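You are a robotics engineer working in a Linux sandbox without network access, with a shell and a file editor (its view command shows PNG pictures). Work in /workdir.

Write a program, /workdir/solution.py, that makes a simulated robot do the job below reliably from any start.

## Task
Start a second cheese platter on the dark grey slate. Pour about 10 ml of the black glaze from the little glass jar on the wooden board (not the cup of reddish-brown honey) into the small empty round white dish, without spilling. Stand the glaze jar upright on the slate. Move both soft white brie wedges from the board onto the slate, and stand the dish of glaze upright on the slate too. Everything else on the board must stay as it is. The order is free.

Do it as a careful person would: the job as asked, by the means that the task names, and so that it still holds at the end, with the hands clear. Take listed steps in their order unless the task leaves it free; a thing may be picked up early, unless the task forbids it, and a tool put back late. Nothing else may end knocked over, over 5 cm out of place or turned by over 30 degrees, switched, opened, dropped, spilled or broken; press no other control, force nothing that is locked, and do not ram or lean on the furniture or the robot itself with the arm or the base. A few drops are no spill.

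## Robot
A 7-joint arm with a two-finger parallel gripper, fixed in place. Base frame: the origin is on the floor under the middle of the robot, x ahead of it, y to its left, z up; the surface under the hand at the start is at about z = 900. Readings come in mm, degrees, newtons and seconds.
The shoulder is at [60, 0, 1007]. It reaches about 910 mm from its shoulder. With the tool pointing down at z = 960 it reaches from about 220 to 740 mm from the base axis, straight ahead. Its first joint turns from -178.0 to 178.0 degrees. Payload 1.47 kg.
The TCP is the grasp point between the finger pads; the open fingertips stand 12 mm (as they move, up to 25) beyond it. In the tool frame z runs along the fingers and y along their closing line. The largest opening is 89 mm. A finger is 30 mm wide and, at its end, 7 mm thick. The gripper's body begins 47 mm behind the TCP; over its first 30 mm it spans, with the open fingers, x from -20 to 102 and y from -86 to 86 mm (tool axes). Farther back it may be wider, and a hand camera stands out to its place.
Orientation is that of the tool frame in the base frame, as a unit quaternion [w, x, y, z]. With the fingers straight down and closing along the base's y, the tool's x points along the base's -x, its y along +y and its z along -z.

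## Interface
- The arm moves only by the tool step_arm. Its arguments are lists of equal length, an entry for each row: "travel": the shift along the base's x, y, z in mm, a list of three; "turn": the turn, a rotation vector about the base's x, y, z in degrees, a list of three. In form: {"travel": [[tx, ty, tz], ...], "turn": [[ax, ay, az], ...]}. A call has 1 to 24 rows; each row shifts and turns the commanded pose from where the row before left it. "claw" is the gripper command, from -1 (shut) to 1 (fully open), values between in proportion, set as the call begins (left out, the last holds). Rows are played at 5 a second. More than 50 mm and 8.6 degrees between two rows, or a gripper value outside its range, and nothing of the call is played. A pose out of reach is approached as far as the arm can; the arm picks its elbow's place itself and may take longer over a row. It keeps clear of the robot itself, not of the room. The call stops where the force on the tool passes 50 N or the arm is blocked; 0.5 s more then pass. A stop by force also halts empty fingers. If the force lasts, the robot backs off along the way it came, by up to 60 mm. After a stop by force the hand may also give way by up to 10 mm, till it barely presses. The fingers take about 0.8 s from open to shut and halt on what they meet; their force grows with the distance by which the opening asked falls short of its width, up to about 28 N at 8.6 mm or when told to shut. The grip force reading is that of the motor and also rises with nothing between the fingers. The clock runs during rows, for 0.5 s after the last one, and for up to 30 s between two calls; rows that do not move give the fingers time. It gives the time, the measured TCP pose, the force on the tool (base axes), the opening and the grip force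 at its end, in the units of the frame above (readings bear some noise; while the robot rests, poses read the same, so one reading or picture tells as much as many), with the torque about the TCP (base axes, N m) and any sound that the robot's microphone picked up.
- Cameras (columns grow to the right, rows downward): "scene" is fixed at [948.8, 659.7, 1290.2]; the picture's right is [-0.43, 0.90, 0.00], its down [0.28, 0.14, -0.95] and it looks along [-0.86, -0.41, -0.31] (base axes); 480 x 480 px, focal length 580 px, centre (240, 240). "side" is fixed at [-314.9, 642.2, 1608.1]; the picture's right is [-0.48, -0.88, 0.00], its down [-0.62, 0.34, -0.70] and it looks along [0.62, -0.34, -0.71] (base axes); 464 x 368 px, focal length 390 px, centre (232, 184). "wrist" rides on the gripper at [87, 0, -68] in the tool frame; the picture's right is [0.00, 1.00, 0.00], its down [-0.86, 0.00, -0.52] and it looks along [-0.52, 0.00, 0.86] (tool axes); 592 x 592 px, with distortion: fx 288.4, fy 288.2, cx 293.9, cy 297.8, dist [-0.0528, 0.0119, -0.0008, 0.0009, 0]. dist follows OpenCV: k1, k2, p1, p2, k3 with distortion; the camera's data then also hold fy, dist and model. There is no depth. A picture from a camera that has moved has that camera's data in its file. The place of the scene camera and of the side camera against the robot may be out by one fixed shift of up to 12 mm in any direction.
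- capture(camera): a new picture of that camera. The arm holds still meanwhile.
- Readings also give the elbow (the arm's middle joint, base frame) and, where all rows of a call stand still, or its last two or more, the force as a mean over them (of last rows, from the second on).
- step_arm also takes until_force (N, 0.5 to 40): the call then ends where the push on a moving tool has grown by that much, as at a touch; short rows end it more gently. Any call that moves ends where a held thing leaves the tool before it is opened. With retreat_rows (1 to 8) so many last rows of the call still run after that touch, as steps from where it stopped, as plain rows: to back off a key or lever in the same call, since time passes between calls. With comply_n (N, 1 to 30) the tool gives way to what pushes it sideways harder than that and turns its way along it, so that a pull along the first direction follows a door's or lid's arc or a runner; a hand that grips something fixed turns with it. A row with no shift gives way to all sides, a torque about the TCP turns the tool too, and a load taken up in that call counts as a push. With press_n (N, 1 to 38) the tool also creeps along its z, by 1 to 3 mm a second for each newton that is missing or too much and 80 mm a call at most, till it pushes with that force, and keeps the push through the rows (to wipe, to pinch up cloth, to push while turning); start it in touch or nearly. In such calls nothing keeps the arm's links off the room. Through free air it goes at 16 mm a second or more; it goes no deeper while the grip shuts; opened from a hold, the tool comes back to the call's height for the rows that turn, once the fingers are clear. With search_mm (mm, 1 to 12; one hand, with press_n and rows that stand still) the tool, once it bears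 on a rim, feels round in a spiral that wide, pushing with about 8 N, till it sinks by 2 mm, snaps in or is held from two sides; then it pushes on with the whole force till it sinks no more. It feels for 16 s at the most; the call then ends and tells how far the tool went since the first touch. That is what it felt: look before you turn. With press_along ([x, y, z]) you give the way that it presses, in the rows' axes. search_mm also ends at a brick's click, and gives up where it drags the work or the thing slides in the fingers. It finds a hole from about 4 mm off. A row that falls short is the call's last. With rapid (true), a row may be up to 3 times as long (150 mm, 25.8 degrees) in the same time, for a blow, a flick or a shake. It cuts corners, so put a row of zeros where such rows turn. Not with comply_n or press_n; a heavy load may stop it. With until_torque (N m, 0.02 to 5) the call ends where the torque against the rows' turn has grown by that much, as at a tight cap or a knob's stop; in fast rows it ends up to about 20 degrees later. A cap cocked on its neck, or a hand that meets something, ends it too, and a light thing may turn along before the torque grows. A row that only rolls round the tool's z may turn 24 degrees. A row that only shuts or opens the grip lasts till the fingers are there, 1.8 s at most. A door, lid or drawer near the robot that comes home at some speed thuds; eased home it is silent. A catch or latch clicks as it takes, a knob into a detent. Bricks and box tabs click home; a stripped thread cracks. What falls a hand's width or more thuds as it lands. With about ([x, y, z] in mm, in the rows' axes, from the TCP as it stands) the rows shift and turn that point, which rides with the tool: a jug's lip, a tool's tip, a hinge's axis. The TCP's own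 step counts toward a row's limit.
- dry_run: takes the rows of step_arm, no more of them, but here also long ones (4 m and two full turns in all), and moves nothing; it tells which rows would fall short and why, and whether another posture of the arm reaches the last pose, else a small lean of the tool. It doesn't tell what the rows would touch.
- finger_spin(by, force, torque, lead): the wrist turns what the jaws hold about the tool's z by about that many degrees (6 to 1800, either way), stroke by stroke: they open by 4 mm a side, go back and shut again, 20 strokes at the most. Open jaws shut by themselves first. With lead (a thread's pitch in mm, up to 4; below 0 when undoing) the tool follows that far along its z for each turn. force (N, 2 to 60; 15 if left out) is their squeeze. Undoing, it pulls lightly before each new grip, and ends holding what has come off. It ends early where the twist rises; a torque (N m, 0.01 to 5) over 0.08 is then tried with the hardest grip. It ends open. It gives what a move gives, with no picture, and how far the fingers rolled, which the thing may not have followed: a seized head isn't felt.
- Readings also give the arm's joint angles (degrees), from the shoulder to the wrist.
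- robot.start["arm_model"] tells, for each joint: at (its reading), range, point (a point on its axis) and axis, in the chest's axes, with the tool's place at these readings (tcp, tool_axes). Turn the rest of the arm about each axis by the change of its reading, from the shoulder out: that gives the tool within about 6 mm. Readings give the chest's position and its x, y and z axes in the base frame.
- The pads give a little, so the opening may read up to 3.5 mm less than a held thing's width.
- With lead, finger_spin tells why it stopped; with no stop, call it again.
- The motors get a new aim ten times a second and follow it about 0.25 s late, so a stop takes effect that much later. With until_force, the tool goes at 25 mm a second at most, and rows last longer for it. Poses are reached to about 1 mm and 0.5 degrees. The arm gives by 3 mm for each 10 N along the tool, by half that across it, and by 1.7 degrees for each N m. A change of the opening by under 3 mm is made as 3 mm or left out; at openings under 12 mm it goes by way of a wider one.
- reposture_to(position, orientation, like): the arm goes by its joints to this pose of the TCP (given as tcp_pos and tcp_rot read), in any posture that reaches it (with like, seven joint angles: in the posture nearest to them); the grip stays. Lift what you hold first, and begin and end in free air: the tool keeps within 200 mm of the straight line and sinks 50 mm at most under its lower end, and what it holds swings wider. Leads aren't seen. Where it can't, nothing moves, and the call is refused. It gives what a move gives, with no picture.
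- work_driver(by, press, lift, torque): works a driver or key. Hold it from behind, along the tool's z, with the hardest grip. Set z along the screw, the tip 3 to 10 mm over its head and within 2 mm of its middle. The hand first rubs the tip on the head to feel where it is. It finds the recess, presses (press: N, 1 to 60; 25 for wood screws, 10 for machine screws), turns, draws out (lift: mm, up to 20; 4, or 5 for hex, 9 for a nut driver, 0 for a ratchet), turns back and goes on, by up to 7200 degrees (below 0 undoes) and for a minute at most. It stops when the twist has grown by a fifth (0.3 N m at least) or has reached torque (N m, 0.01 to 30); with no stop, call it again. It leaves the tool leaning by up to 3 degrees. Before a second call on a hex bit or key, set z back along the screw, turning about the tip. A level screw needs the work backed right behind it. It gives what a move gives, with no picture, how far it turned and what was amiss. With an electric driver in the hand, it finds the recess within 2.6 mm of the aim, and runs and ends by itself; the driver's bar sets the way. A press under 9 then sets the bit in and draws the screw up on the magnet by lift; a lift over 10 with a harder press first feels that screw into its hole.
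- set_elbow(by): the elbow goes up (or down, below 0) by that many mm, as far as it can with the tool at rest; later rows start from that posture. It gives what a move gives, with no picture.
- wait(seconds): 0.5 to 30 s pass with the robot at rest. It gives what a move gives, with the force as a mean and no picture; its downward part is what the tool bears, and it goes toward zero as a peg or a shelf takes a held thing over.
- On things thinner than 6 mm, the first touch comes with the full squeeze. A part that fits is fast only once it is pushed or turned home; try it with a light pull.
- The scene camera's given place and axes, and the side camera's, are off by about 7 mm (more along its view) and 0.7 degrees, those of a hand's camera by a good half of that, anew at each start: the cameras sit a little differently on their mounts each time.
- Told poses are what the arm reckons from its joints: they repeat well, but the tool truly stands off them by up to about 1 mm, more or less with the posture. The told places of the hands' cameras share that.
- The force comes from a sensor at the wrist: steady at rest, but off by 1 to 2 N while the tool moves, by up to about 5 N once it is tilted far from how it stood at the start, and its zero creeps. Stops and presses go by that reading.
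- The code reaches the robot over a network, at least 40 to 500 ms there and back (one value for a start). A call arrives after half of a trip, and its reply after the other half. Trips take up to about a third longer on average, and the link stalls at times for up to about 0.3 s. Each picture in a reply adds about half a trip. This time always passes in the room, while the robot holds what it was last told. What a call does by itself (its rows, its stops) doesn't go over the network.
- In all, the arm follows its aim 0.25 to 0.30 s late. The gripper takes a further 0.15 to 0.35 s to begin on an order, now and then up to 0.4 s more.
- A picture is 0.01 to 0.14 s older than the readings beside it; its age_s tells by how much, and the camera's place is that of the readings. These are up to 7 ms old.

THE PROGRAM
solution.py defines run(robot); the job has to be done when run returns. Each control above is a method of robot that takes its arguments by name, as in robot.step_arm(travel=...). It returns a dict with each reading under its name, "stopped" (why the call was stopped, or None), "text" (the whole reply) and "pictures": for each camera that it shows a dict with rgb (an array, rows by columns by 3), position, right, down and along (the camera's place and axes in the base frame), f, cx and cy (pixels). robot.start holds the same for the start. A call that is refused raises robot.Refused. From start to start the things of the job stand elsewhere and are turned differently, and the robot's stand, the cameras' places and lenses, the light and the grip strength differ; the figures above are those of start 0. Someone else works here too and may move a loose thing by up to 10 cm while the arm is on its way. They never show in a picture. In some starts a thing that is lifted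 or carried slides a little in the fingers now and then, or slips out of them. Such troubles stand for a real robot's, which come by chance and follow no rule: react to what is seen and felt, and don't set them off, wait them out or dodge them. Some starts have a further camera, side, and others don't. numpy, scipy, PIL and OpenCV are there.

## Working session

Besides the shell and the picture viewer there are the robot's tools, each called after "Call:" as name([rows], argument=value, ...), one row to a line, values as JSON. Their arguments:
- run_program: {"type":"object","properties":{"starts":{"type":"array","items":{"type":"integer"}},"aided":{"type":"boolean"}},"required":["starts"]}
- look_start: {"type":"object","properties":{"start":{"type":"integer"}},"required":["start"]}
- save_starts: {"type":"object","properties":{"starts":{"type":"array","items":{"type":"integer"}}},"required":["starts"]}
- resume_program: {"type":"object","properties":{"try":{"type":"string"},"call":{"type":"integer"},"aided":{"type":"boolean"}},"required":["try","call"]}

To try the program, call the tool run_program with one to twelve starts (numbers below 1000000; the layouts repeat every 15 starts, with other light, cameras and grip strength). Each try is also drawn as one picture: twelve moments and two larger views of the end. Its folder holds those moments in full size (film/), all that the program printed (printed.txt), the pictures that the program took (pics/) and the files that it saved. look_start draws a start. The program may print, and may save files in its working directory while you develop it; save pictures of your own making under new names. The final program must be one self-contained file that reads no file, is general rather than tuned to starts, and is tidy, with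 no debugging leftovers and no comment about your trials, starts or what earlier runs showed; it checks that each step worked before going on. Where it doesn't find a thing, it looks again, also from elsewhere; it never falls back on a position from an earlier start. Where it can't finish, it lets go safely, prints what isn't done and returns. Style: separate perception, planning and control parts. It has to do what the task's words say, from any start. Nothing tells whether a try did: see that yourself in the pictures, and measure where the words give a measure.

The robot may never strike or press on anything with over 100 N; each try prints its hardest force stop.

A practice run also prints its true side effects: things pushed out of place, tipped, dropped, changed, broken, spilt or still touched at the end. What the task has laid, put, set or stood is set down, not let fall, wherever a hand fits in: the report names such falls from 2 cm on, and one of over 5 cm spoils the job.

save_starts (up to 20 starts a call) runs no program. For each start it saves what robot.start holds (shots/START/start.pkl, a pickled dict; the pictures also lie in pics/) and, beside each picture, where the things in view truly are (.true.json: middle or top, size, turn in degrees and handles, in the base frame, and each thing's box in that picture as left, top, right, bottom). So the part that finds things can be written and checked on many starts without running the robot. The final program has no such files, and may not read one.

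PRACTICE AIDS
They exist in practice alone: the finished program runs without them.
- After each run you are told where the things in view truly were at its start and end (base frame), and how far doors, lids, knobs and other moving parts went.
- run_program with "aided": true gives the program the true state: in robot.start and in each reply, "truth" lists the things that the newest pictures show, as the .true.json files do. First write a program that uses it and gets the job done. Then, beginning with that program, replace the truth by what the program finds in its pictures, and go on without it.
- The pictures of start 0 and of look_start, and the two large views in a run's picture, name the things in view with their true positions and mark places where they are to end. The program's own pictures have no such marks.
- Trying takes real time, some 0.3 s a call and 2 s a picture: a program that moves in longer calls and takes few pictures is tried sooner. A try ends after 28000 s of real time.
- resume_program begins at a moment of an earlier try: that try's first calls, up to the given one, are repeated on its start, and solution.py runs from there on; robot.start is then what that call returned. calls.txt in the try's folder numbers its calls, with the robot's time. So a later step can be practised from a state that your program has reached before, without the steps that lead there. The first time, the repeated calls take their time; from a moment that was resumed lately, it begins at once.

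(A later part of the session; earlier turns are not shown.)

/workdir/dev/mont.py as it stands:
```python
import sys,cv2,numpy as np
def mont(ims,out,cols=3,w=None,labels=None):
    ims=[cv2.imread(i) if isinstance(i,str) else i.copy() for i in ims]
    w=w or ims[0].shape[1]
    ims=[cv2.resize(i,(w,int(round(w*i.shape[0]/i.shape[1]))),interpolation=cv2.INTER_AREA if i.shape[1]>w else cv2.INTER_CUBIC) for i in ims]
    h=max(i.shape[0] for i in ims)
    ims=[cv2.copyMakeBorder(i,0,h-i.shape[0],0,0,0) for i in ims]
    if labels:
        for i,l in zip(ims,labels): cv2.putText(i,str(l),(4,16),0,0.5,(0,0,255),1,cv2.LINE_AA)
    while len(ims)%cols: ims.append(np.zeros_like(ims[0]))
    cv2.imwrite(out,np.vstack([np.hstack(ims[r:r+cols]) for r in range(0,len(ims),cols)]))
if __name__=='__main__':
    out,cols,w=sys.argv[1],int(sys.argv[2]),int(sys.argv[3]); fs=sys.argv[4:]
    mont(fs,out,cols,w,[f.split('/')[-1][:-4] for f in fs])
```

```bash
cd /workdir && cat src/12_find.py
```

```text
# ------------------------------------------------------------------ perception: things

SPOKES = np.array([toward(angle) for angle in range(0, 360, 5)])


def ramp(value, zero, one):
    return np.clip((value - zero) / (one - zero), 0.0, 1.0)


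def offsets(half, step):
    """The x and y of the cells of a square kernel."""
    return np.meshgrid(*[step * np.arange(-int(half / step), int(half / step) + 1)] * 2, indexing="ij")


def spread(layer, kernel):
    return cv2.filter2D(layer.astype(np.float32), -1, kernel.astype(np.float32), borderType=cv2.BORDER_CONSTANT)


def mean_in(layer, region):
    return spread(layer, region / region.sum())


def ring(inner, outer, step):
    radius = np.hypot(*offsets(outer, step))
    return (radius >= inner) & (radius <= outer)


def peaks(plan, score, least, spacing):
    """The points of the map at which `score` peaks above `least`, best first."""
    highest = ndimage.maximum_filter(score, size=int(2 * spacing / plan.step) + 1)
    rows, columns = np.nonzero((score == highest) & (score > least))
    order = np.argsort(-score[rows, columns])
    return plan.points(rows[order], columns[order])


def blend(plans, layers):
    """The mean of each map's layer over the maps that show a cell."""
    return sum(layer * plan.seen for plan, layer in zip(plans, layers)) / np.maximum(sum(plan.seen * 1.0 for plan in plans), 1.0)


def fit_edge(view, points, normals, levers, span):
    """Seek, along the normals, the edge at which the picture brightens, and explain its offsets
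    by the columns of `levers`. Gives their weights and the share of the outline that agrees."""
    ways = np.linspace(-span, span, 33)
    rgb, seen = view.colours(points[:, None] + normals[:, None] * ways[:, None])
    slope = ndimage.gaussian_filter1d(rgb.mean(axis=2), 2.0, axis=1, order=1)
    sharp = seen.all(axis=1) & (slope.max(axis=1) > 0.004)
    if sharp.sum() < 12:
        return np.zeros(levers.shape[1]), 0.0
    found = ways[slope.argmax(axis=1)][sharp]
    fit = least_squares(lambda weights: levers[sharp] @ weights - found, np.zeros(levers.shape[1]),
                        loss="cauchy", f_scale=span / 8)
    return fit.x, float(np.sum(np.abs(fit.fun) < span / 4)) / len(points)


def fit_circle(view, centre, radius, brighter):
    """Centre a level circle on an edge that is `brighter` outside (1) or inside (-1)."""
    levers = np.column_stack([brighter * SPOKES[:, :2], np.full(len(SPOKES), brighter)])
    for span in (5.0, 3.0):
        (dx, dy, growth), agreement = fit_edge(view, centre + radius * SPOKES, brighter * SPOKES, levers, span)
        centre = centre + [dx, dy, 0.0]
    return centre, agreement * (abs(growth) < 2.0)


def woodenness(plan):
    red, green, blue = np.moveaxis(plan.rgb + 0.02, -1, 0)
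    return (green / red > 0.45) & (green / red < 0.85) & (blue / red > 0.25) & (blue <= green + 0.03) & (red < 1.05)


def find_board(views):
    """The middle of the wood within the arm's reach, or None."""
    plans = [view.plan(at_height(SHOULDER, BOARD_Z), 900.0, 10.0) for view in views]
    wood = blend(plans, [woodenness(plan) & (plan.saturation > 0.33) for plan in plans])
    return next(iter(peaks(plans[0], mean_in(wood, ring(0.0, 200.0, 10.0)), 0.05, 300.0)), None)


@dataclass(frozen=True)
class Slate:
    centre: np.ndarray
    yaw: float

    @property
    def axes(self):
        return np.array([toward(self.yaw), toward(self.yaw + 90.0)])

    def point(self, local):
        return self.centre + np.asarray(local) @ self.axes

    def margin(self, points):
        """How far inside the slate's edge these points lie."""
        return np.min(SLATE_HALF - np.abs((points - self.centre) @ self.axes.T), axis=-1)


def find_slate(views):
    """The dark grey rectangle of the slate's size, or None."""
    step = 5.0
    plans = [view.plan(at_height(SHOULDER, SLATE_Z), 800.0, step) for view in views]
    slaty = blend(plans, [2 * ramp(plan.grey, 0.13, 0.2) * ramp(plan.grey, 0.8, 0.65)
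                          * ramp(plan.rgb[..., 2] - plan.rgb[..., 0], -0.02, 0.01) - 1 for plan in plans])
    x, y = offsets(220.0, step)
    best = 0.0, None
    for yaw in np.arange(0.0, 180.0, 4.0):
        margin = np.minimum(SLATE_HALF[0] - np.abs(x * cos(yaw) + y * sin(yaw)), SLATE_HALF[1] - np.abs(y * cos(yaw) - x * sin(yaw)))
        inside, around = margin > 0, (margin < 0) & (margin > -25.0)
        score = spread(slaty, inside / inside.sum() - around / around.sum())
        if score.max() > best[0]:
            best = score.max(), Slate(plans[0].points(*np.unravel_index(score.argmax(), score.shape)), yaw)
    if best[0] < 0.9:
        return None
    slate, agreement = max((fit_slate(view, best[1]) for view in views), key=lambda fit: fit[1])
    return slate if agreement > 0.45 else None


def fit_slate(view, slate):
    along = np.linspace(-0.9, 0.9, 19)
    sides = [(sign * np.eye(2)[axis], share * np.eye(2)[1 - axis]) for axis in (0, 1) for sign in (1, -1) for share in along]
    for span in (16.0, 8.0):
        points = slate.point([(out + sideways) * SLATE_HALF for out, sideways in sides])
        normals = np.array([out for out, _ in sides]) @ slate.axes
        levers = np.column_stack([normals[:, :2], np.radians(np.cross(points - slate.centre, normals)[:, 2])])
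        (dx, dy, turn), agreement = fit_edge(view, points, normals, levers, span)
        slate = Slate(slate.centre + [dx, dy, 0.0], slate.yaw + turn)
    return slate, agreement


@dataclass(frozen=True)
class Thing:
    """A thing where it stands: the middle of its foot, its outline there, and its height."""
    foot: np.ndarray
    outline: np.ndarray
    height: float

    def shift_to(self, other):
        """How far the outline has moved, at the most."""
        return float(distance.cdist(self.outline[:, :2], other.outline[:, :2]).min(axis=1).max())


def round_thing(middle, ground, radius, height):
    foot = at_height(middle, ground)
    return Thing(foot, foot + radius * SPOKES, height)


def roundness(plan, radius):
    """How well the map's edges run along a circle of this radius about each cell."""
    along_x, along_y = np.gradient(ndimage.gaussian_filter(plan.grey, 0.7))
    edge = (along_x + 1j * along_y) ** 2
    edge *= ndimage.binary_erosion(plan.seen, iterations=3) / (np.abs(edge) + (0.006 * plan.step) ** 2)
    x, y = offsets(radius + 2.5, plan.step)
    band = np.abs(np.hypot(x, y) - radius) <= 2.5
    kernel = band * np.exp(2j * np.arctan2(y, x)) / band.sum()
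    return spread(edge.real, kernel.real) + spread(edge.imag, kernel.imag)


def find_dishes(view, near, within):
    """Round white dishes with bare walls that stand at the height of `near`, best first."""
    plan = view.plan(near + DISH_HEIGHT * UP, within + 50.0, 2.0 if within > 150.0 else 1.0)
    white = ramp(plan.grey, 0.3, 0.45) * ramp(plan.saturation, 0.22, 0.14) * plan.seen
    wall = ring(33.0, 40.0, plan.step)
    score = roundness(plan, DISH_RADIUS - 0.5) * (mean_in(white, wall) > 0.8 * mean_in(plan.seen, wall))
    fits = [fit_circle(view, guess, DISH_RADIUS, -1) for guess in peaks(plan, score, 0.25, 40.0)]
    return [round_thing(rim, near[2], DISH_RADIUS, DISH_HEIGHT) for rim, agreement in fits
            if agreement > 0.4 and apart(rim, near) < within]


def pool_radius(view, dish):
    """The radius of the pool of glaze in the dish; 0 where it is empty."""
    middle, radii = dish.foot + POOL_LEVEL * UP, np.arange(0.0, 37.0, 0.25)
    points = middle + SPOKES[:, None] * radii[:, None]
    at_rim = points + (view.pos - points) * (DISH_HEIGHT - POOL_LEVEL) / (view.pos[2] - middle[2])
    inside = np.linalg.norm((at_rim - middle)[..., :2], axis=2) < DISH_RADIUS - 3.0
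    grey = view.colours(points)[0].mean(axis=2)
    grey /= np.percentile(grey[inside], 95)
    dark = inside & (grey < 0.36)
    area = np.sum(dark * radii * (radii < 21.0)) * 0.25 * 2 * np.pi / len(SPOKES)
    if area < 900.0:
        return float(np.sqrt(area / np.pi))
    slope = ndimage.gaussian_filter1d(np.log(grey + 0.1), 2.5, axis=1, order=1) * inside * np.roll(dark, 6, axis=1)
    edged = slope.max(axis=1) > 0.03
    edges = SPOKES[edged, :2] * radii[slope.argmax(axis=1)[edged], None]
    fit = least_squares(lambda circle: np.linalg.norm(edges - circle[:2], axis=1) - circle[2],
                        [0.0, 0.0, np.median(np.hypot(*edges.T))], loss="cauchy", f_scale=0.8)
    return float(fit.x[2])


def find_jars(view, near, within):
    """The glass jar with black contents, if it stands at the height of `near`, as a list."""
    plan = view.plan(near + GLAZE_LEVEL * UP, within + 30.0, 1.0)
    disc, glass = ring(0.0, 11.0, plan.step), ring(14.0, 17.5, plan.step)
    black = mean_in(ramp(plan.grey, 0.5, 0.35) * ramp(plan.rgb[..., 0] - plan.rgb[..., 2], 0.07, 0.03) * plan.seen, disc)
    colourless = mean_in(ramp(np.ptp(plan.rgb, axis=2), 0.17, 0.1) * plan.seen, glass)
    contrast = 1 - mean_in(plan.grey, disc) / (mean_in(plan.grey, glass) + 0.01)
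    around = mean_in(plan.grey, ring(24.0, 30.0, plan.step))
    score = black ** 2 * colourless * ramp(contrast, 0.05, 0.35) * ramp(around, 0.18, 0.26) * roundness(plan, JAR_BORE_RADIUS)
    fits = [fit_circle(view, guess, JAR_BORE_RADIUS, 1) for guess in peaks(plan, score, 0.42, 20.0)]
    return [round_thing(middle, near[2], JAR_RADIUS, JAR_HEIGHT) for middle, agreement in fits
            if agreement > 0.4 and apart(middle, near) < within][:1]


@dataclass(frozen=True)
class Wedge(Thing):
    """Its `corners` are those of the triangle round it, the tip first."""
    corners: np.ndarray


def wedge_from(points, ground):
    """The wedge that these points of a top face make, or None where the shape is another."""
    hull = cv2.convexHull(points[:, :2].astype(np.float32))
    area, corners = cv2.minEnclosingTriangle(hull)
    corners = np.array([at_height(corner, ground) for corner in corners[:, 0]])
    facing = np.linalg.norm(np.roll(corners, 1, axis=0) - np.roll(corners, 2, axis=0), axis=1)
    if not (cv2.contourArea(hull) > 0.85 * area and 25.0 < facing.min() < 55.0 and 55.0 < np.median(facing) and facing.max() < 100.0):
        return None
    rim = np.array([at_height(point, ground) for point in hull[:, 0]])
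    outline = np.vstack([np.linspace(a, b, int(apart(a, b)) + 1, endpoint=False) for a, b in zip(rim, np.roll(rim, -1, axis=0))])
    return Wedge(at_height(points.mean(axis=0), ground), outline, WEDGE_HEIGHT, corners[np.argsort(facing)])


def find_wedges(view, near, within):
    """Wedges with a white top that lie at the height of `near`, nearest first."""
    plan = view.plan(near + WEDGE_HEIGHT * UP, within + 50.0, 1.0 if within > 150.0 else 0.5)
    red, _, blue = np.moveaxis(ndimage.gaussian_filter(plan.rgb, (0.7, 0.7, 0)), -1, 0)
    whole, grid = ndimage.binary_erosion(plan.seen, iterations=3), plan.grid
    wedges = []
    for level in (0.85, 1.0, 1.1, 1.2, 0.7):
        white = ndimage.binary_closing((blue > level) & (blue > 0.93 * red) & plan.seen, iterations=2)
        cores, count = ndimage.label(ndimage.distance_transform_edt(white, plan.step) > 3.5)
        for core in 1 + np.nonzero(np.abs(np.bincount(cores.ravel())[1:] * plan.step ** 2 - 900.0) < 550.0)[0]:
            top = white & (ndimage.distance_transform_edt(cores != core, plan.step) < 5.5)
            wedge = wedge_from(grid[top], near[2]) if whole[top].all() else None
            if wedge and all(apart(wedge.foot, other.foot) > 15.0 for other in wedges):
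                wedges.append(wedge)
    return sorted((wedge for wedge in wedges if apart(wedge.foot, near) < within), key=lambda wedge: apart(wedge.foot, near))


def is_empty(view, dish):
    plan = view.plan(dish.foot + DISH_HEIGHT * UP, 36.0, 1.0)
    inside = ring(0.0, 36.0, 1.0) & plan.seen
    dim, bright = np.percentile(plan.grey[inside], (5, 90))
    return dim > 0.5 * bright and np.percentile(plan.saturation[inside], 90) < 0.2


def distance_from(plan, thing):
    """For each cell of the map, its distance from the thing's outline; 0 inside."""
    outside = np.ones(plan.seen.shape, np.uint8)
    cells = (thing.outline[:, :2] - plan.corner[:2]) / plan.step
    cv2.fillConvexPoly(outside, np.round(cells[:, ::-1]).astype(np.int32), 0)
    return ndimage.distance_transform_edt(outside, plan.step)


def bareness(plan):
    return (plan.saturation < 0.22) & (plan.grey > 0.45)


def ground_under(view, thing, slate):
    """The height of what the thing stands on: the slate, the board or the counter."""
    if slate.margin(thing.foot) > 0:
        return SLATE_Z
    plan = view.plan(thing.foot + thing.height * UP, 70.0, 1.0)
    around = plan.seen & (np.abs(distance_from(plan, thing) - 8.0) < 4.0)
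    wood = woodenness(plan) & ~bareness(plan)
    return BOARD_Z if wood[around].sum() > bareness(plan)[around].sum() else COUNTER_Z


def room_around(view, thing):
    """A function that tells how far points lie from the thing's neighbours, seen from above it."""
    plan = view.plan(thing.foot + 10.0 * UP, 110.0, 1.0)
    if thing.foot[2] == BOARD_Z:
        free = woodenness(plan)
    else:
        free = bareness(plan) if thing.foot[2] == COUNTER_Z else plan.grey < 0.7
    taken = ndimage.binary_opening(plan.seen & ~free & (distance_from(plan, thing) > 5.0), iterations=2)
    taken[0, 0] = True
    room = ndimage.distance_transform_edt(~taken) - ndimage.distance_transform_edt(taken)
    return lambda points: plan.sample(room, points)
```

```bash
cd /workdir && cat src/20_reach.py src/30_arm.py
```

```text
# ------------------------------------------------------------------ planning

SWINGS = (0.0, -20.0, 20.0, -40.0, 40.0, -60.0, 60.0, -80.0, 80.0)
JAR_LEAN = 40.0


def reach_margin(pose):
    """By how much the wrist stays inside the shell in which the arm moves easily."""
    fingers = pose.rot[:, 2]
    wrist = pose.pos - 247.0 * fingers - SHOULDER
    forearm = toward(angle_of(wrist))
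    offset = forearm - fingers * (forearm @ fingers)
    wrist = wrist - 76.0 * offset / np.linalg.norm(offset)
    stretch = np.linalg.norm(wrist)
    outward = wrist @ toward(bearing(pose.pos))
    return min(630.0 - stretch, stretch - 270.0, outward - 110.0)


def strain(*poses):
    """A cost for poses that are hard to reach or that turn the hand far from the arm's line."""
    return max(2.0 * max(0.0, -reach_margin(pose)) + 0.08 * abs(wrap(pose.heading - bearing(pose.pos))) for pose in poses)


def ranked(options):
    """The choices of (cost, choice) pairs, cheapest first."""
    return [choice for _, choice in sorted(options, key=lambda option: option[0])]


def viewing_pose(camera, eye):
    """A pose with the hand camera at `eye`, looking down as straight as the arm's reach allows."""
    poses = [pose_with(camera, eye, bearing(eye) + swing, lean) for swing in SWINGS for lean in (10.0, 20.0, 30.0, 40.0)]
    return min(poses, key=lambda pose: strain(pose) + 0.25 * abs(pose.lean - 30.0))


def overview_eye(direction, radius=420.0):
    return at_height(SHOULDER, COUNTER_Z + 430.0) + radius * toward(direction)


def calibration_poses(camera, board):
    """Views of the board from several sides and slants."""
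    line = bearing(board)
    return [min((pose_with(camera, board - back * toward(line) + height * UP, line + swing, lean) for back in range(least, 400, 20)), key=strain)
            for swing, lean, least, height in ((55.0, 20.0, 100, 275.0), (-55.0, 20.0, 100, 275.0),
                                               (0.0, 50.0, 170, 265.0), (0.0, 25.0, 60, 225.0))]


def search_eyes(near):
    """Places to look from for a thing that was last seen at `near`."""
    line = bearing(near)
    close = at_height(SHOULDER, COUNTER_Z + 300.0) + np.clip(apart(near, SHOULDER) - 40.0, 380.0, 620.0) * toward(line)
    return [close] + [overview_eye(line + swing, radius) for radius in (520.0, 400.0) for swing in (0.0, -25.0, 25.0)]


@dataclass(frozen=True)
class Grasp:
    """Where the hand takes a thing, its opening on the way there and the width it should find."""
    pose: Pose
    opening: float
    width: float

    @property
    def fingers(self):
        """Points on the lower part of both open fingers, in the tool's axes."""
        inner, tip = self.opening / 2, finger_length(self.opening)
        return np.array([(x, side * y, z) for x in (-15.0, -5.0, 5.0, 15.0) for side in (-1, 1)
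                         for y, z in ((inner, tip), (inner + 7.0, tip), (inner + 13.0, tip - 18.0))])


def fingertips_at(point, width, heading, lean, roll=0.0):
    return pose_with(np.array([0.0, 0.0, finger_length(width)]), point, heading, lean, roll)


def dish_grasps(dish):
    """Pinches of the dish's wall, with the fingers slanted like it."""
    for swing, side, lean in product(SWINGS, (-1, 1), (15.0, 25.0)):
        heading = bearing(dish.foot) + swing
        wall = dish.foot + side * 38.5 * toward(heading - 90.0) + 20.0 * UP
        yield 0.3 * (lean - 15.0), Grasp(fingertips_at(wall, 6.0, heading, lean, side * 14.0), 26.0, 6.0)


def jar_grasps(jar):
    """Holds from behind and above, which leave the mouth free for pouring."""
    for swing in range(-60, 61, 10):
        heading = bearing(jar.foot) + swing
        tips = jar.foot + 7.7 * toward(heading) + 12.5 * UP
        yield 0.0, Grasp(fingertips_at(tips, 2 * JAR_RADIUS, heading, JAR_LEAN), 2 * JAR_RADIUS + 16.0, 2 * JAR_RADIUS)


def wedge_grasps(wedge):
    """One pad flat on a cut face and the other on the corner across from it."""
    tip = wedge.corners[0]
    for rear, other in (wedge.corners[1:], wedge.corners[:0:-1]):
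        along = toward(angle_of(tip - rear))
        across = np.cross(UP, along)
        across *= np.sign((other - rear) @ across)
        forward, inward = (wedge.outline - rear) @ along, (wedge.outline - rear) @ across
        width = float(np.ptp(inward))
        corner = forward[inward > inward.max() - 0.5].mean()
        flat_from = forward[inward < inward.min() + 1.5].min()
        for shift, flip, lean in product((-6.0, -3.0, 0.0, 3.0, 6.0), (0.0, 180.0), (0.0, 15.0, 25.0)):
            heading = bearing(rear) + wrap(angle_of(along) + flip - bearing(rear))
            low = 2.5 + FINGER_HALF_WIDTH * sin(lean)
            middle = rear + (corner + shift) * along + (inward.min() + width / 2) * across
            tips = middle + low * UP + (WEDGE_HEIGHT - low) / 2 * np.tan(np.radians(lean)) * toward(heading)
            cost = 0.6 * width + 0.3 * abs(shift - 3.0) + 0.1 * abs(lean - 15.0) + 2.0 * max(0.0, 6.0 - corner + flat_from)
            yield cost, Grasp(fingertips_at(tips, width, heading, lean), width + 13.0, width)


def grasp_options(grasps, room):
    """(cost, grasp) pairs that count the room for the fingers and the arm's reach."""
    return [(cost + strain(grasp.pose) - 2.5 * min(room(grasp.pose.point(grasp.fingers)).min(), 8.0), grasp)
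            for cost, grasp in grasps]


@dataclass(frozen=True)
class Hold:
    """A thing in the hand, by where it stood when it was taken."""
    thing: Thing
    grasp: Grasp

    def local(self, points):
        return self.grasp.pose.local(points)

    def standing(self, spot, heading):
        """The pose in which the thing stands upright at `spot`."""
        return pose_with(self.local(self.thing.foot), spot, heading, self.grasp.pose.lean, self.grasp.pose.roll)

    def thing_at(self, pose):
        return Thing(pose.point(self.local(self.thing.foot)), pose.point(self.local(self.thing.outline)), self.thing.height)


def set_down_poses(hold, slate, placed):
    """Poses that stand the held thing well inside the slate and clear of what is on it, best first."""
    taken = np.vstack([thing.outline[::3, :2] for thing in placed] + [[np.inf, np.inf]])
    options = []
    for u, v, swing in product(range(-105, 106, 15), range(-60, 61, 15), SWINGS):
        spot = slate.point((u, v))
        pose = hold.standing(spot, bearing(spot) + swing)
        outline = hold.thing_at(pose).outline[::3]
        gap = distance.cdist(np.vstack([outline, pose.point(hold.grasp.fingers)])[:, :2], taken).min()
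        margin = slate.margin(outline).min()
        if gap > 8.0 and margin > 12.0 and not any(apart(spot, thing.foot) < DISH_RADIUS for thing in placed):
            options.append((strain(pose) - min(gap, 25.0) - min(margin, 25.0) - 0.04 * np.hypot(u, v), pose))
    return ranked(options)


def lip_of(hold):
    """The point of the held jar's lip over which it pours, in the tool's axes."""
    return hold.local(hold.thing.foot + JAR_HEIGHT * UP + JAR_LIP_RADIUS * toward(hold.grasp.pose.heading))


def pour_pose(hold, dish, heading, tilt):
    """The jar tipped by `tilt`, its lip over the dish's middle and its foot just above the rim."""
    height = DISH_HEIGHT + 12.0 + JAR_HEIGHT * cos(tilt) + 5.0 * sin(tilt)
    return pose_with(lip_of(hold), dish.foot + 4.0 * toward(heading) + height * UP, heading, JAR_LEAN - tilt)


def pour_headings(hold, dish):
    headings = [bearing(dish.foot) + swing for swing in SWINGS]
    return ranked((strain(*(pour_pose(hold, dish, heading, tilt) for tilt in (0.0, 40.0, 80.0))), heading) for heading in headings)


# ------------------------------------------------------------------ control

class Arm:
    """Moves the tool along smooth paths and keeps the latest readings."""
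    ROWS_PER_SECOND = 5
    ROWS_PER_CALL = 22
    CLEAR_Z = BOARD_Z + 100.0  # the fingers pass over the food
    FREE_Z = BOARD_Z + 150.0  # also on a way that sags
    GENTLE_SQUEEZE = 4.8

    def __init__(self, robot):
        self.robot = robot
        self.reading = robot.start
        self.pose = None
        self._aim_at_reading()

    @property
    def opening(self):
        return self.reading["gripper_width"]

    @property
    def squeeze(self):
        return self.reading["grasp_force"]

    def measured(self):
        w, x, y, z = self.reading["tcp_rot"]
        return np.array(self.reading["tcp_pos"], float), Rotation.from_quat([x, y, z, w]).as_matrix()

    def _aim_at_reading(self):
        self.aim = self.measured()

    def repose(self, pose):
        """Go by the joints to `pose`, with the elbow up and the wrist in the middle of its range."""
        x, y, z, w = Rotation.from_matrix(pose.rot).as_quat().tolist()
        self.reading = self.robot.reposture_to(position=pose.pos.tolist(), orientation=[w, x, y, z],
                                               like=[bearing(pose.pos), -20, 0, 115, 0, 60, 0])
        self.pose = pose
        self._aim_at_reading()

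    def rise(self, z=CLEAR_Z):
        if self.pose is not None and self.pose.pos[2] < z - 1.0:
            self.go(replace(self.pose, pos=at_height(self.pose.pos, z)))

    def travel(self, target):
        """Take the empty hand to `target`, over everything on the counter."""
        if self.pose is not None and apart(self.pose.pos, target.pos) < 120.0 and abs(self.pose.heading - target.heading) < 45.0:
            self.rise(min(self.CLEAR_Z, target.pos[2]))
        else:
            self.rise(self.FREE_Z)
            self.repose(replace(target, pos=at_height(target.pos, max(target.pos[2], self.FREE_Z))))
        self.go(target)

    def _rows(self, poses):
        pos, rot = self.aim
        travel, turn = [], []
        for pose in poses:
            travel.append((pose.pos - pos).tolist())
            turn.append(turn_between(rot, pose.rot).tolist())
            pos, rot = pose.pos, pose.rot
        return {"travel": travel, "turn": turn}

    def _play(self, poses, **options):
        """Play a row for each pose; tells whether the call ran to its end."""
        self.reading = self.robot.step_arm(**self._rows(poses), **options)
        pos, rot = self.measured()
        self.pose = poses[-1]
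        self.aim = self.pose.pos, self.pose.rot
        if self.reading["stopped"] is None and np.linalg.norm(pos - self.pose.pos) < 8.0:
            return True
        nearest = min(poses, key=lambda pose: np.linalg.norm(pose.pos - pos)
                      + 3.0 * np.linalg.norm(turn_between(rot, pose.rot)))
        self.pose = replace(nearest, pos=pos)
        self._aim_at_reading()
        return False

    def can_follow(self, poses):
        return "would fall short" not in self.robot.dry_run(**self._rows(poses))

    def go(self, target, speed=220.0, spin=38.0, about=TCP):
        """Ease to `target`, at no more than `speed` and `spin` a second."""
        start = self.pose
        sample = [between(start, target, share, about) for share in np.linspace(0, 1, 9)]
        seconds = 8 * max(max(np.linalg.norm(b.pos - a.pos) / speed, np.linalg.norm(turn_between(a.rot, b.rot)) / spin)
                          for a, b in zip(sample, sample[1:]))
        if seconds < 0.002:
            return
        rows = int(np.ceil(seconds * self.ROWS_PER_SECOND * np.pi / 2))
        legs = -(-rows // self.ROWS_PER_CALL)
        rows = -(-rows // legs)
        eased = (1 - np.cos(np.pi * np.arange(1, rows + 1) / rows)) / 2
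        for leg in range(legs):
            poses = [between(start, target, (leg + share) / legs, about) for share in eased]
            if not self._play(poses + poses[-1:]):
                raise Trouble(f"the arm did not get through: {self.reading['stopped']}")

    def feel(self, target, force, speed):
        """Creep straight to `target`; tells whether a touch of `force` ended the way early."""
        start = self.pose
        rows = max(1, int(np.ceil(np.linalg.norm(target.pos - start.pos) / speed * self.ROWS_PER_SECOND)))
        poses = [between(start, target, row / rows) for row in range(1, rows + 1)]
        return not all(self._play(poses[first:first + self.ROWS_PER_CALL], until_force=force)
                       for first in range(0, rows, self.ROWS_PER_CALL))

    def grip(self, opening):
        claw = float(np.clip(2 * opening / FULL_OPENING - 1, -1, 1))
        self.reading = self.robot.step_arm(travel=[[0, 0, 0]] * 2, turn=[[0, 0, 0]] * 2, claw=claw)

    def pinch_gently(self, width):
        """Shut on a soft thing step by step; the squeeze grows by about a newton a millimetre."""
        least_change = 3.2
        opening = width + 1.0
        self.grip(opening)
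        while (missing := self.GENTLE_SQUEEZE - self.squeeze) > 1.0 and opening > 0.5 * width:
            if missing < least_change:
                self.grip(opening + least_change)
            opening -= min(missing, least_change)
            self.grip(opening)

    def rest(self, seconds):
        self.reading = self.robot.wait(seconds=seconds)


def between(start, end, share, about=TCP):
    """The pose part way from `start` to `end`; the tool's point `about` swings round the shoulder."""
    def mix(a, b):
        return a + (b - a) * share

    a, b = start.point(about), end.point(about)
    point = mix(a, b)
    if apart(a, b) > 200.0:
        point = at_height(SHOULDER, point[2]) + mix(apart(a, SHOULDER), apart(b, SHOULDER)) * toward(mix(bearing(a), bearing(b)))
    return pose_with(about, point, mix(start.heading, end.heading), mix(start.lean, end.lean), mix(start.roll, end.roll))
```

```bash
cd /workdir && cat src/40_task.py dev/hook.py dev/lib.py
```

```text
class Eyes:
    """The hand camera."""

    def __init__(self, robot, arm):
        self.robot, self.arm = robot, arm
        pos, rot = arm.measured()
        self.mount = (np.array(robot.start["pictures"]["wrist"]["position"]) - pos) @ rot
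        self.error = np.zeros(6)

    def start_views(self):
        hand = (*self.arm.measured(), self.arm.opening)
        return [View(picture, hand if name == "wrist" else None) for name, picture in self.robot.start["pictures"].items()]

    def look(self):
        view = View(self.robot.capture(camera="wrist")["pictures"]["wrist"], (*self.arm.measured(), self.arm.opening))
        view.correct(self.error)
        return view

    def look_at(self, pose):
        self.arm.travel(pose)
        if self.arm.opening < FULL_OPENING - 5.0:
            self.arm.grip(FULL_OPENING)
        return self.look()

    def look_from(self, eye):
        return self.look_at(viewing_pose(self.mount, eye))

    def calibrate(self, views):
        self.error = mounting_error(views)


# ------------------------------------------------------------------ the job

@dataclass(frozen=True)
class Kind:
    """How a kind of thing is found and taken."""
    name: str
    find: callable
    grasps: callable
    soft: bool = False


DISH = Kind("dish", find_dishes, dish_grasps)
JAR = Kind("glaze jar", find_jars, jar_grasps)
WEDGE = Kind("brie wedge", find_wedges, wedge_grasps, soft=True)

ATTEMPTS = 4
CARRY_Z = BOARD_Z + 54.0
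LOOK_Z = BOARD_Z + 195.0
HOVER = 45.0


class Platter:
    def __init__(self, robot):
        self.arm = Arm(robot)
        self.eyes = Eyes(robot, self.arm)
        self.slate = None
        self.board = None
        self.hints = {}
        self.hold = None
        self.poured = False
        self.furthest_tilt = 0.0

    # -- looking

    def survey(self):
        """Look over the counter, calibrate the hand camera and note where the things are."""
        guess = find_board(self.eyes.start_views())
        line = bearing(self.arm.measured()[0] if guess is None else guess)
        wide = []
        for swings in ((40.0, 0.0, -35.0), (-70.0, 75.0)):
            wide += [self.eyes.look_from(overview_eye(line + swing)) for swing in swings]
            self.board, self.slate = find_board(wide), find_slate(wide)
            if self.board is not None and self.slate is not None:
                break
        else:
            raise Trouble("the board and the slate were not both found")
        close = [self.eyes.look_at(pose) for pose in calibration_poses(self.eyes.mount, self.board)]
        self.eyes.calibrate(wide + close)
        self.slate = find_slate(wide) or self.slate
        dishes = (dish for view in wide for dish in find_dishes(view, at_height(SHOULDER, COUNTER_Z), 850.0) if is_empty(view, dish))
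        for kind, things in ((DISH, dishes), (JAR, self._on_board(JAR, close)), (WEDGE, self._on_board(WEDGE, close))):
            self.hints[kind] = next((thing.foot for thing in things), self.board)

    def _on_board(self, kind, views):
        return (thing for view in reversed(views) for thing in kind.find(view, self.board, 300.0))

    def on_slate(self, thing):
        return self.slate.margin(thing.outline).min() > 3.0

    def inspect_slate(self):
        """Find the slate anew; gives a view of it."""
        centre = self.slate.centre
        for eye in [at_height(centre, SLATE_Z + 290.0) - 30.0 * toward(bearing(centre))] + search_eyes(centre):
            view = self.eyes.look_from(eye)
            slate = find_slate([view])
            if slate is not None:
                self.slate = slate
                return view
        raise Trouble("the slate was not found")

    def standing_on_slate(self, view):
        return {kind: [thing for thing in kind.find(view, self.slate.centre, 180.0) if self.on_slate(thing)]
                for kind in (DISH, JAR, WEDGE)}

    def locate(self, kind, wanted):
        """Find a thing for which `wanted(view, thing)` holds, and measure it from straight above."""
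        for hint in chain([self.hints[kind]], self._search(kind, wanted)):
            for _ in range(3):
                view = self.eyes.look_from(at_height(hint, LOOK_Z))
                things = [thing for thing in kind.find(view, hint, 140.0) if wanted(view, thing)]
                if not things:
                    break
                thing = min(things, key=lambda thing: self._effort(kind, view, thing) + 0.05 * apart(thing.foot, hint))
                hint = self.hints[kind] = at_height(thing.foot, ground_under(view, thing, self.slate))
                if apart(hint, view.pos) < 15.0 and hint[2] == thing.foot[2]:
                    return thing, view
        raise Trouble(f"the {kind.name} was not found")

    def _search(self, kind, wanted):
        near = self.hints[kind]
        for eye in search_eyes(near):
            view = self.eyes.look_from(eye)
            things = [thing for ground in (BOARD_Z, COUNTER_Z) for thing in kind.find(view, at_height(eye, ground), 400.0)
                      if wanted(view, thing) and 200.0 < apart(thing.foot, SHOULDER) < 850.0]
            yield from ranked((apart(thing.foot, near), thing.foot) for thing in things)[:3]

    @staticmethod
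    def _effort(kind, view, thing):
        return min(cost for cost, _ in grasp_options(kind.grasps(thing), room_around(view, thing)))

    # -- handling

    def pick(self, kind, wanted):
        """Take the thing and lift it to carrying height."""
        arm = self.arm
        thing, view = self.locate(kind, wanted)
        grasps = ranked(grasp_options(kind.grasps(thing), room_around(view, thing)))
        grasp = next((grasp for grasp in grasps[:20] if arm.can_follow([grasp.pose.moved(2 * HOVER * UP), grasp.pose])), None)
        if grasp is None:
            raise Trouble(f"the {kind.name} is out of reach")
        arm.travel(grasp.pose.moved(2 * HOVER * UP))
        arm.go(grasp.pose.moved(HOVER * UP))
        if not any(thing.shift_to(again) < 5.0 for again in kind.find(self.eyes.look(), thing.foot, 20.0)):
            raise Trouble(f"the {kind.name} is no longer where it was")
        arm.grip(grasp.opening)
        if arm.feel(grasp.pose, 4.0, 12.0) and arm.feel(grasp.pose, 5.0, 5.0):
            raise Trouble(f"something is in the way of the fingers at the {kind.name}")
        self.hold = Hold(thing, grasp)
        if kind.soft:
            arm.pinch_gently(grasp.width)
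        else:
            arm.grip(0.0)
        self._check_hold(kind)
        arm.go(grasp.pose.moved((CARRY_Z - thing.foot[2]) * UP), speed=70.0)
        self._check_hold(kind)

    def holding(self):
        return self.hold is not None and self.arm.squeeze > 1.0 and self.arm.opening > max(2.5, 0.6 * self.hold.grasp.width)

    def _check_hold(self, kind):
        if not self.holding():
            raise Trouble(f"the {kind.name} is not in the fingers")

    def carry_over(self, pose):
        """Bring the held thing, at carrying height, over the place that `pose` gives it."""
        for stop in (self.arm.pose, pose):
            self.arm.go(stop.moved((CARRY_Z - self.hold.thing_at(stop).foot[2]) * UP), speed=130.0, spin=30.0)

    def set_down(self, pose):
        """Lower the held thing till it is borne, let go and lift the hand clear."""
        arm = self.arm
        self.carry_over(pose)
        arm.go(pose.moved(14.0 * UP), speed=70.0)
        for force in (3.0, 4.5):
            if not arm.feel(pose.moved(-1.5 * UP), force, 5.0) or arm.pose.pos[2] < pose.pos[2] + 2.5:
                break
        self.release()

    def release(self):
        self.arm.grip(self.hold.grasp.opening)
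        self.hold = None
        self.arm.go(self.arm.pose.moved(HOVER * UP), speed=60.0)

    def stand_on_slate(self, kind, placed):
        poses = set_down_poses(self.hold, self.slate, placed)
        pose = next((pose for pose in poses[:30] if self.arm.can_follow([pose.moved(60.0 * UP), pose])), None)
        if pose is None:
            raise Trouble(f"there is no free place on the slate for the {kind.name}")
        self.carry_over(pose)
        self._check_hold(kind)
        self.hints[kind] = self.hold.thing_at(pose).foot
        self.set_down(pose)

    def let_go_safely(self):
        """Put back whatever is held, and lift the hand clear."""
        if self.holding():
            self.set_down(self.hold.grasp.pose)
        elif self.hold is not None:
            self.release()
        self.arm.rise()

    # -- pouring

    def pour(self, dish):
        """Tip the jar in small steps till the pool in the dish shows that enough has run."""
        arm, hold = self.arm, self.hold
        heading = next((heading for heading in pour_headings(hold, dish)
                        if arm.can_follow([pour_pose(hold, dish, heading, tilt) for tilt in (0.0, 40.0, 80.0)])), None)
        if heading is None:
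            raise Trouble("the dish is out of reach for pouring")

        def tip(tilt, spin=12.0):
            arm.go(pour_pose(hold, dish, heading, tilt), speed=60.0, spin=spin, about=lip_of(hold))

        self.carry_over(pour_pose(hold, dish, heading, 0.0))
        tip(0.0)
        tilt, left = 26.0, None
        try:
            while left is None or left > 0:
                tip(tilt)
                arm.rest(3.5)
                if tilt > 66.0:
                    tip(56.0)
                view = self.eyes.look()
                dish = next(iter(find_dishes(view, dish.foot, 130.0)), dish)
                radius = pool_radius(view, dish)
                print("pour", tilt, round(radius, 1))
                if left is None and radius > 25.0:
                    left = 4
                if left is not None:
                    left -= 1
                tilt += 2.0 if radius > 1.0 or tilt > 32.0 else 4.0
                if tilt > 90.0:
                    raise Trouble("the jar gives no more glaze")
            self.poured = True
        finally:
            tip(20.0, spin=25.0)
            arm.rest(3.0)
            tip(0.0)
            arm.rest(2.0)

    # -- the steps

    def next_step(self, placed):
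        if not placed[DISH]:
            return DISH
        if not (self.poured and placed[JAR]):
            return JAR
        return WEDGE if len(placed[WEDGE]) < 2 else None

    def bring(self, kind, placed):
        others = [thing for other in placed for thing in placed[other] if other is WEDGE or other is not kind]

        def wanted(view, thing):
            if kind is DISH:
                return self.poured or is_empty(view, thing)
            return kind is JAR or not self.on_slate(thing)

        source = self.hints[kind]
        self.pick(kind, wanted)
        if kind is JAR and not self.poured:
            self.pour(placed[DISH][0])
        self.stand_on_slate(kind, others)
        if kind is WEDGE:
            self.hints[kind] = source

    def work(self):
        self.survey()
        tries = dict.fromkeys((DISH, JAR, WEDGE), 0)
        placed = {kind: [] for kind in tries}
        while (kind := self.next_step(placed)) is not None:
            tries[kind] += 1
            if tries[kind] > ATTEMPTS + (kind is WEDGE):
                raise Trouble(f"the {kind.name} could not be brought onto the slate")
            try:
                self.bring(kind, placed)
            except Trouble as trouble:
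                print(f"Trying again: {trouble}.")
                self.let_go_safely()
            placed = self.standing_on_slate(self.inspect_slate())


def run(robot):
    platter = Platter(robot)
    try:
        platter.work()
        print("The platter is started.")
    except (Trouble, robot.Refused) as trouble:
        print(f"Not done: {trouble}.")
        platter.let_go_safely()


# ---- development only
import pickle, time as _time, traceback
DUMP = __DUMP__
class _Spy:
    def __init__(s, robot):
        s.r=robot; s.start=robot.start; s.Refused=robot.Refused; s.log=[]; s.last=robot.start; s.n=0; s.txt=open('trace.txt','w')
    def __getattr__(s, name):
        def call(**k):
            s.n+=1
            o=getattr(s.r,name)(**k)
            if name=='capture':
                w,x,y,z=s.last['tcp_rot']
                import inspect
                tag='/'.join(f.function for f in inspect.stack()[1:6] if not f.function.startswith(('look','<','run','_real','work')))
                s.log.append(dict(tag=f'{s.n}:{tag}',pic=o['pictures']['wrist'],truth=o.get('truth'),pos=np.array(s.last['tcp_pos']),rot=Rotation.from_quat([x,y,z,w]).as_matrix(),opening=s.last['gripper_width']))
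                s.txt.write(f"{s.n} capture {tag} "+str([(t['name'][:9],t['centre'],t.get('tilt')) for t in o.get('truth') or [] if t['name'] in('small glaze jar','dip dish','brie wedge')])+'\n')
            elif name!='dry_run':
                s.last=o
                s.txt.write(f"{s.n} {name} t={o['t']} rows={len(k.get('travel',[]))} uf={k.get('until_force')} claw={k.get('claw') if k.get('claw') is None else round((k['claw']+1)*44.5,1)} pos={o['tcp_pos']} w={o['gripper_width']} g={o['grasp_force']} F={o['ft_force']} j={np.round(o['joint angles']).astype(int).tolist()} stop={o['stopped']} {o.get('sound','')} {[q for q in o if q not in s.start and q!='mean force']}\n")
            else:
                s.txt.write(f"{s.n} dry_run {o['text'][:200] if 'would fall short' in o else 'ok'}\n")
            s.txt.flush()
            return o
        return call
_print=print
def print(*a):
    _spy.txt.write('PRINT '+' '.join(map(str,a))+'\n')
    if a[0]!='pour': _print(*a)
    else: _pours.append(a[1:])
_pours=[]
_real=run
_P=Platter
def Platter(robot):
    global _p
    _p=_P(robot); return _p
def run(robot):
    global _spy
    _spy=_Spy(robot)
    try:
        _real(_spy)
    except Exception:
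        _print(traceback.format_exc()[-900:])
    _print('t',_spy.last['t'],' '.join(f'{a:.0f}:{b}' for a,b in _pours if b>0))
    pickle.dump(dict(start=robot.start,log=_spy.log),open('log.pkl','wb')); pickle.dump(_p.eyes.error,open('err.pkl','wb'))
    if DUMP and _p.poured: _dump(_p)
def _dump(p):
    a=p.arm
    p.pick(DISH,lambda v,t:True)
    h=p.hold; b=bearing(p.board)+28
    spot=at_height(SHOULDER,1010)+470*toward(b)
    q=h.standing(spot,b); a.go(a.pose.moved(40*UP)); a.go(q)
    s=np.sign(q.roll)
    a.go(replace(q,roll=q.roll-s*115,lean=q.lean),spin=30); a.rest(12)
import glob,pickle,sys,time
sys.path.insert(0,'/workdir/dev')
from mont import mont
for _f in sorted(glob.glob('/workdir/src/*.py')): exec(compile(open(_f).read(),_f,'exec'))
def load(run):
    d=pickle.load(open(run+'/log.pkl','rb'))
    V={e['tag']:View(e['pic'],(e['pos'],e['rot'],e['opening'])) for e in d['log']}
    T={}
    for e in d['log']:
        for t in e.get('truth') or []:
            T.setdefault(e['tag'],{}).setdefault(t['name'],[]).append(t)
    return d,V,T
def bgr(a,g=150): return np.clip(a[...,::-1]*g,0,255).astype(np.uint8).copy()
RUNS=sorted(glob.glob('/workdir/runs/012_start*'))
def loadc(r):
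    d,V,T=load(r); e=pickle.load(open(r+'/err.pkl','rb'))
    for v in V.values(): v.correct(e)
    return d,V,T
def tr(T,name,tag=None):
    for k in ([tag] if tag else T):
        if name in T.get(k,{}): return T[k][name]
```

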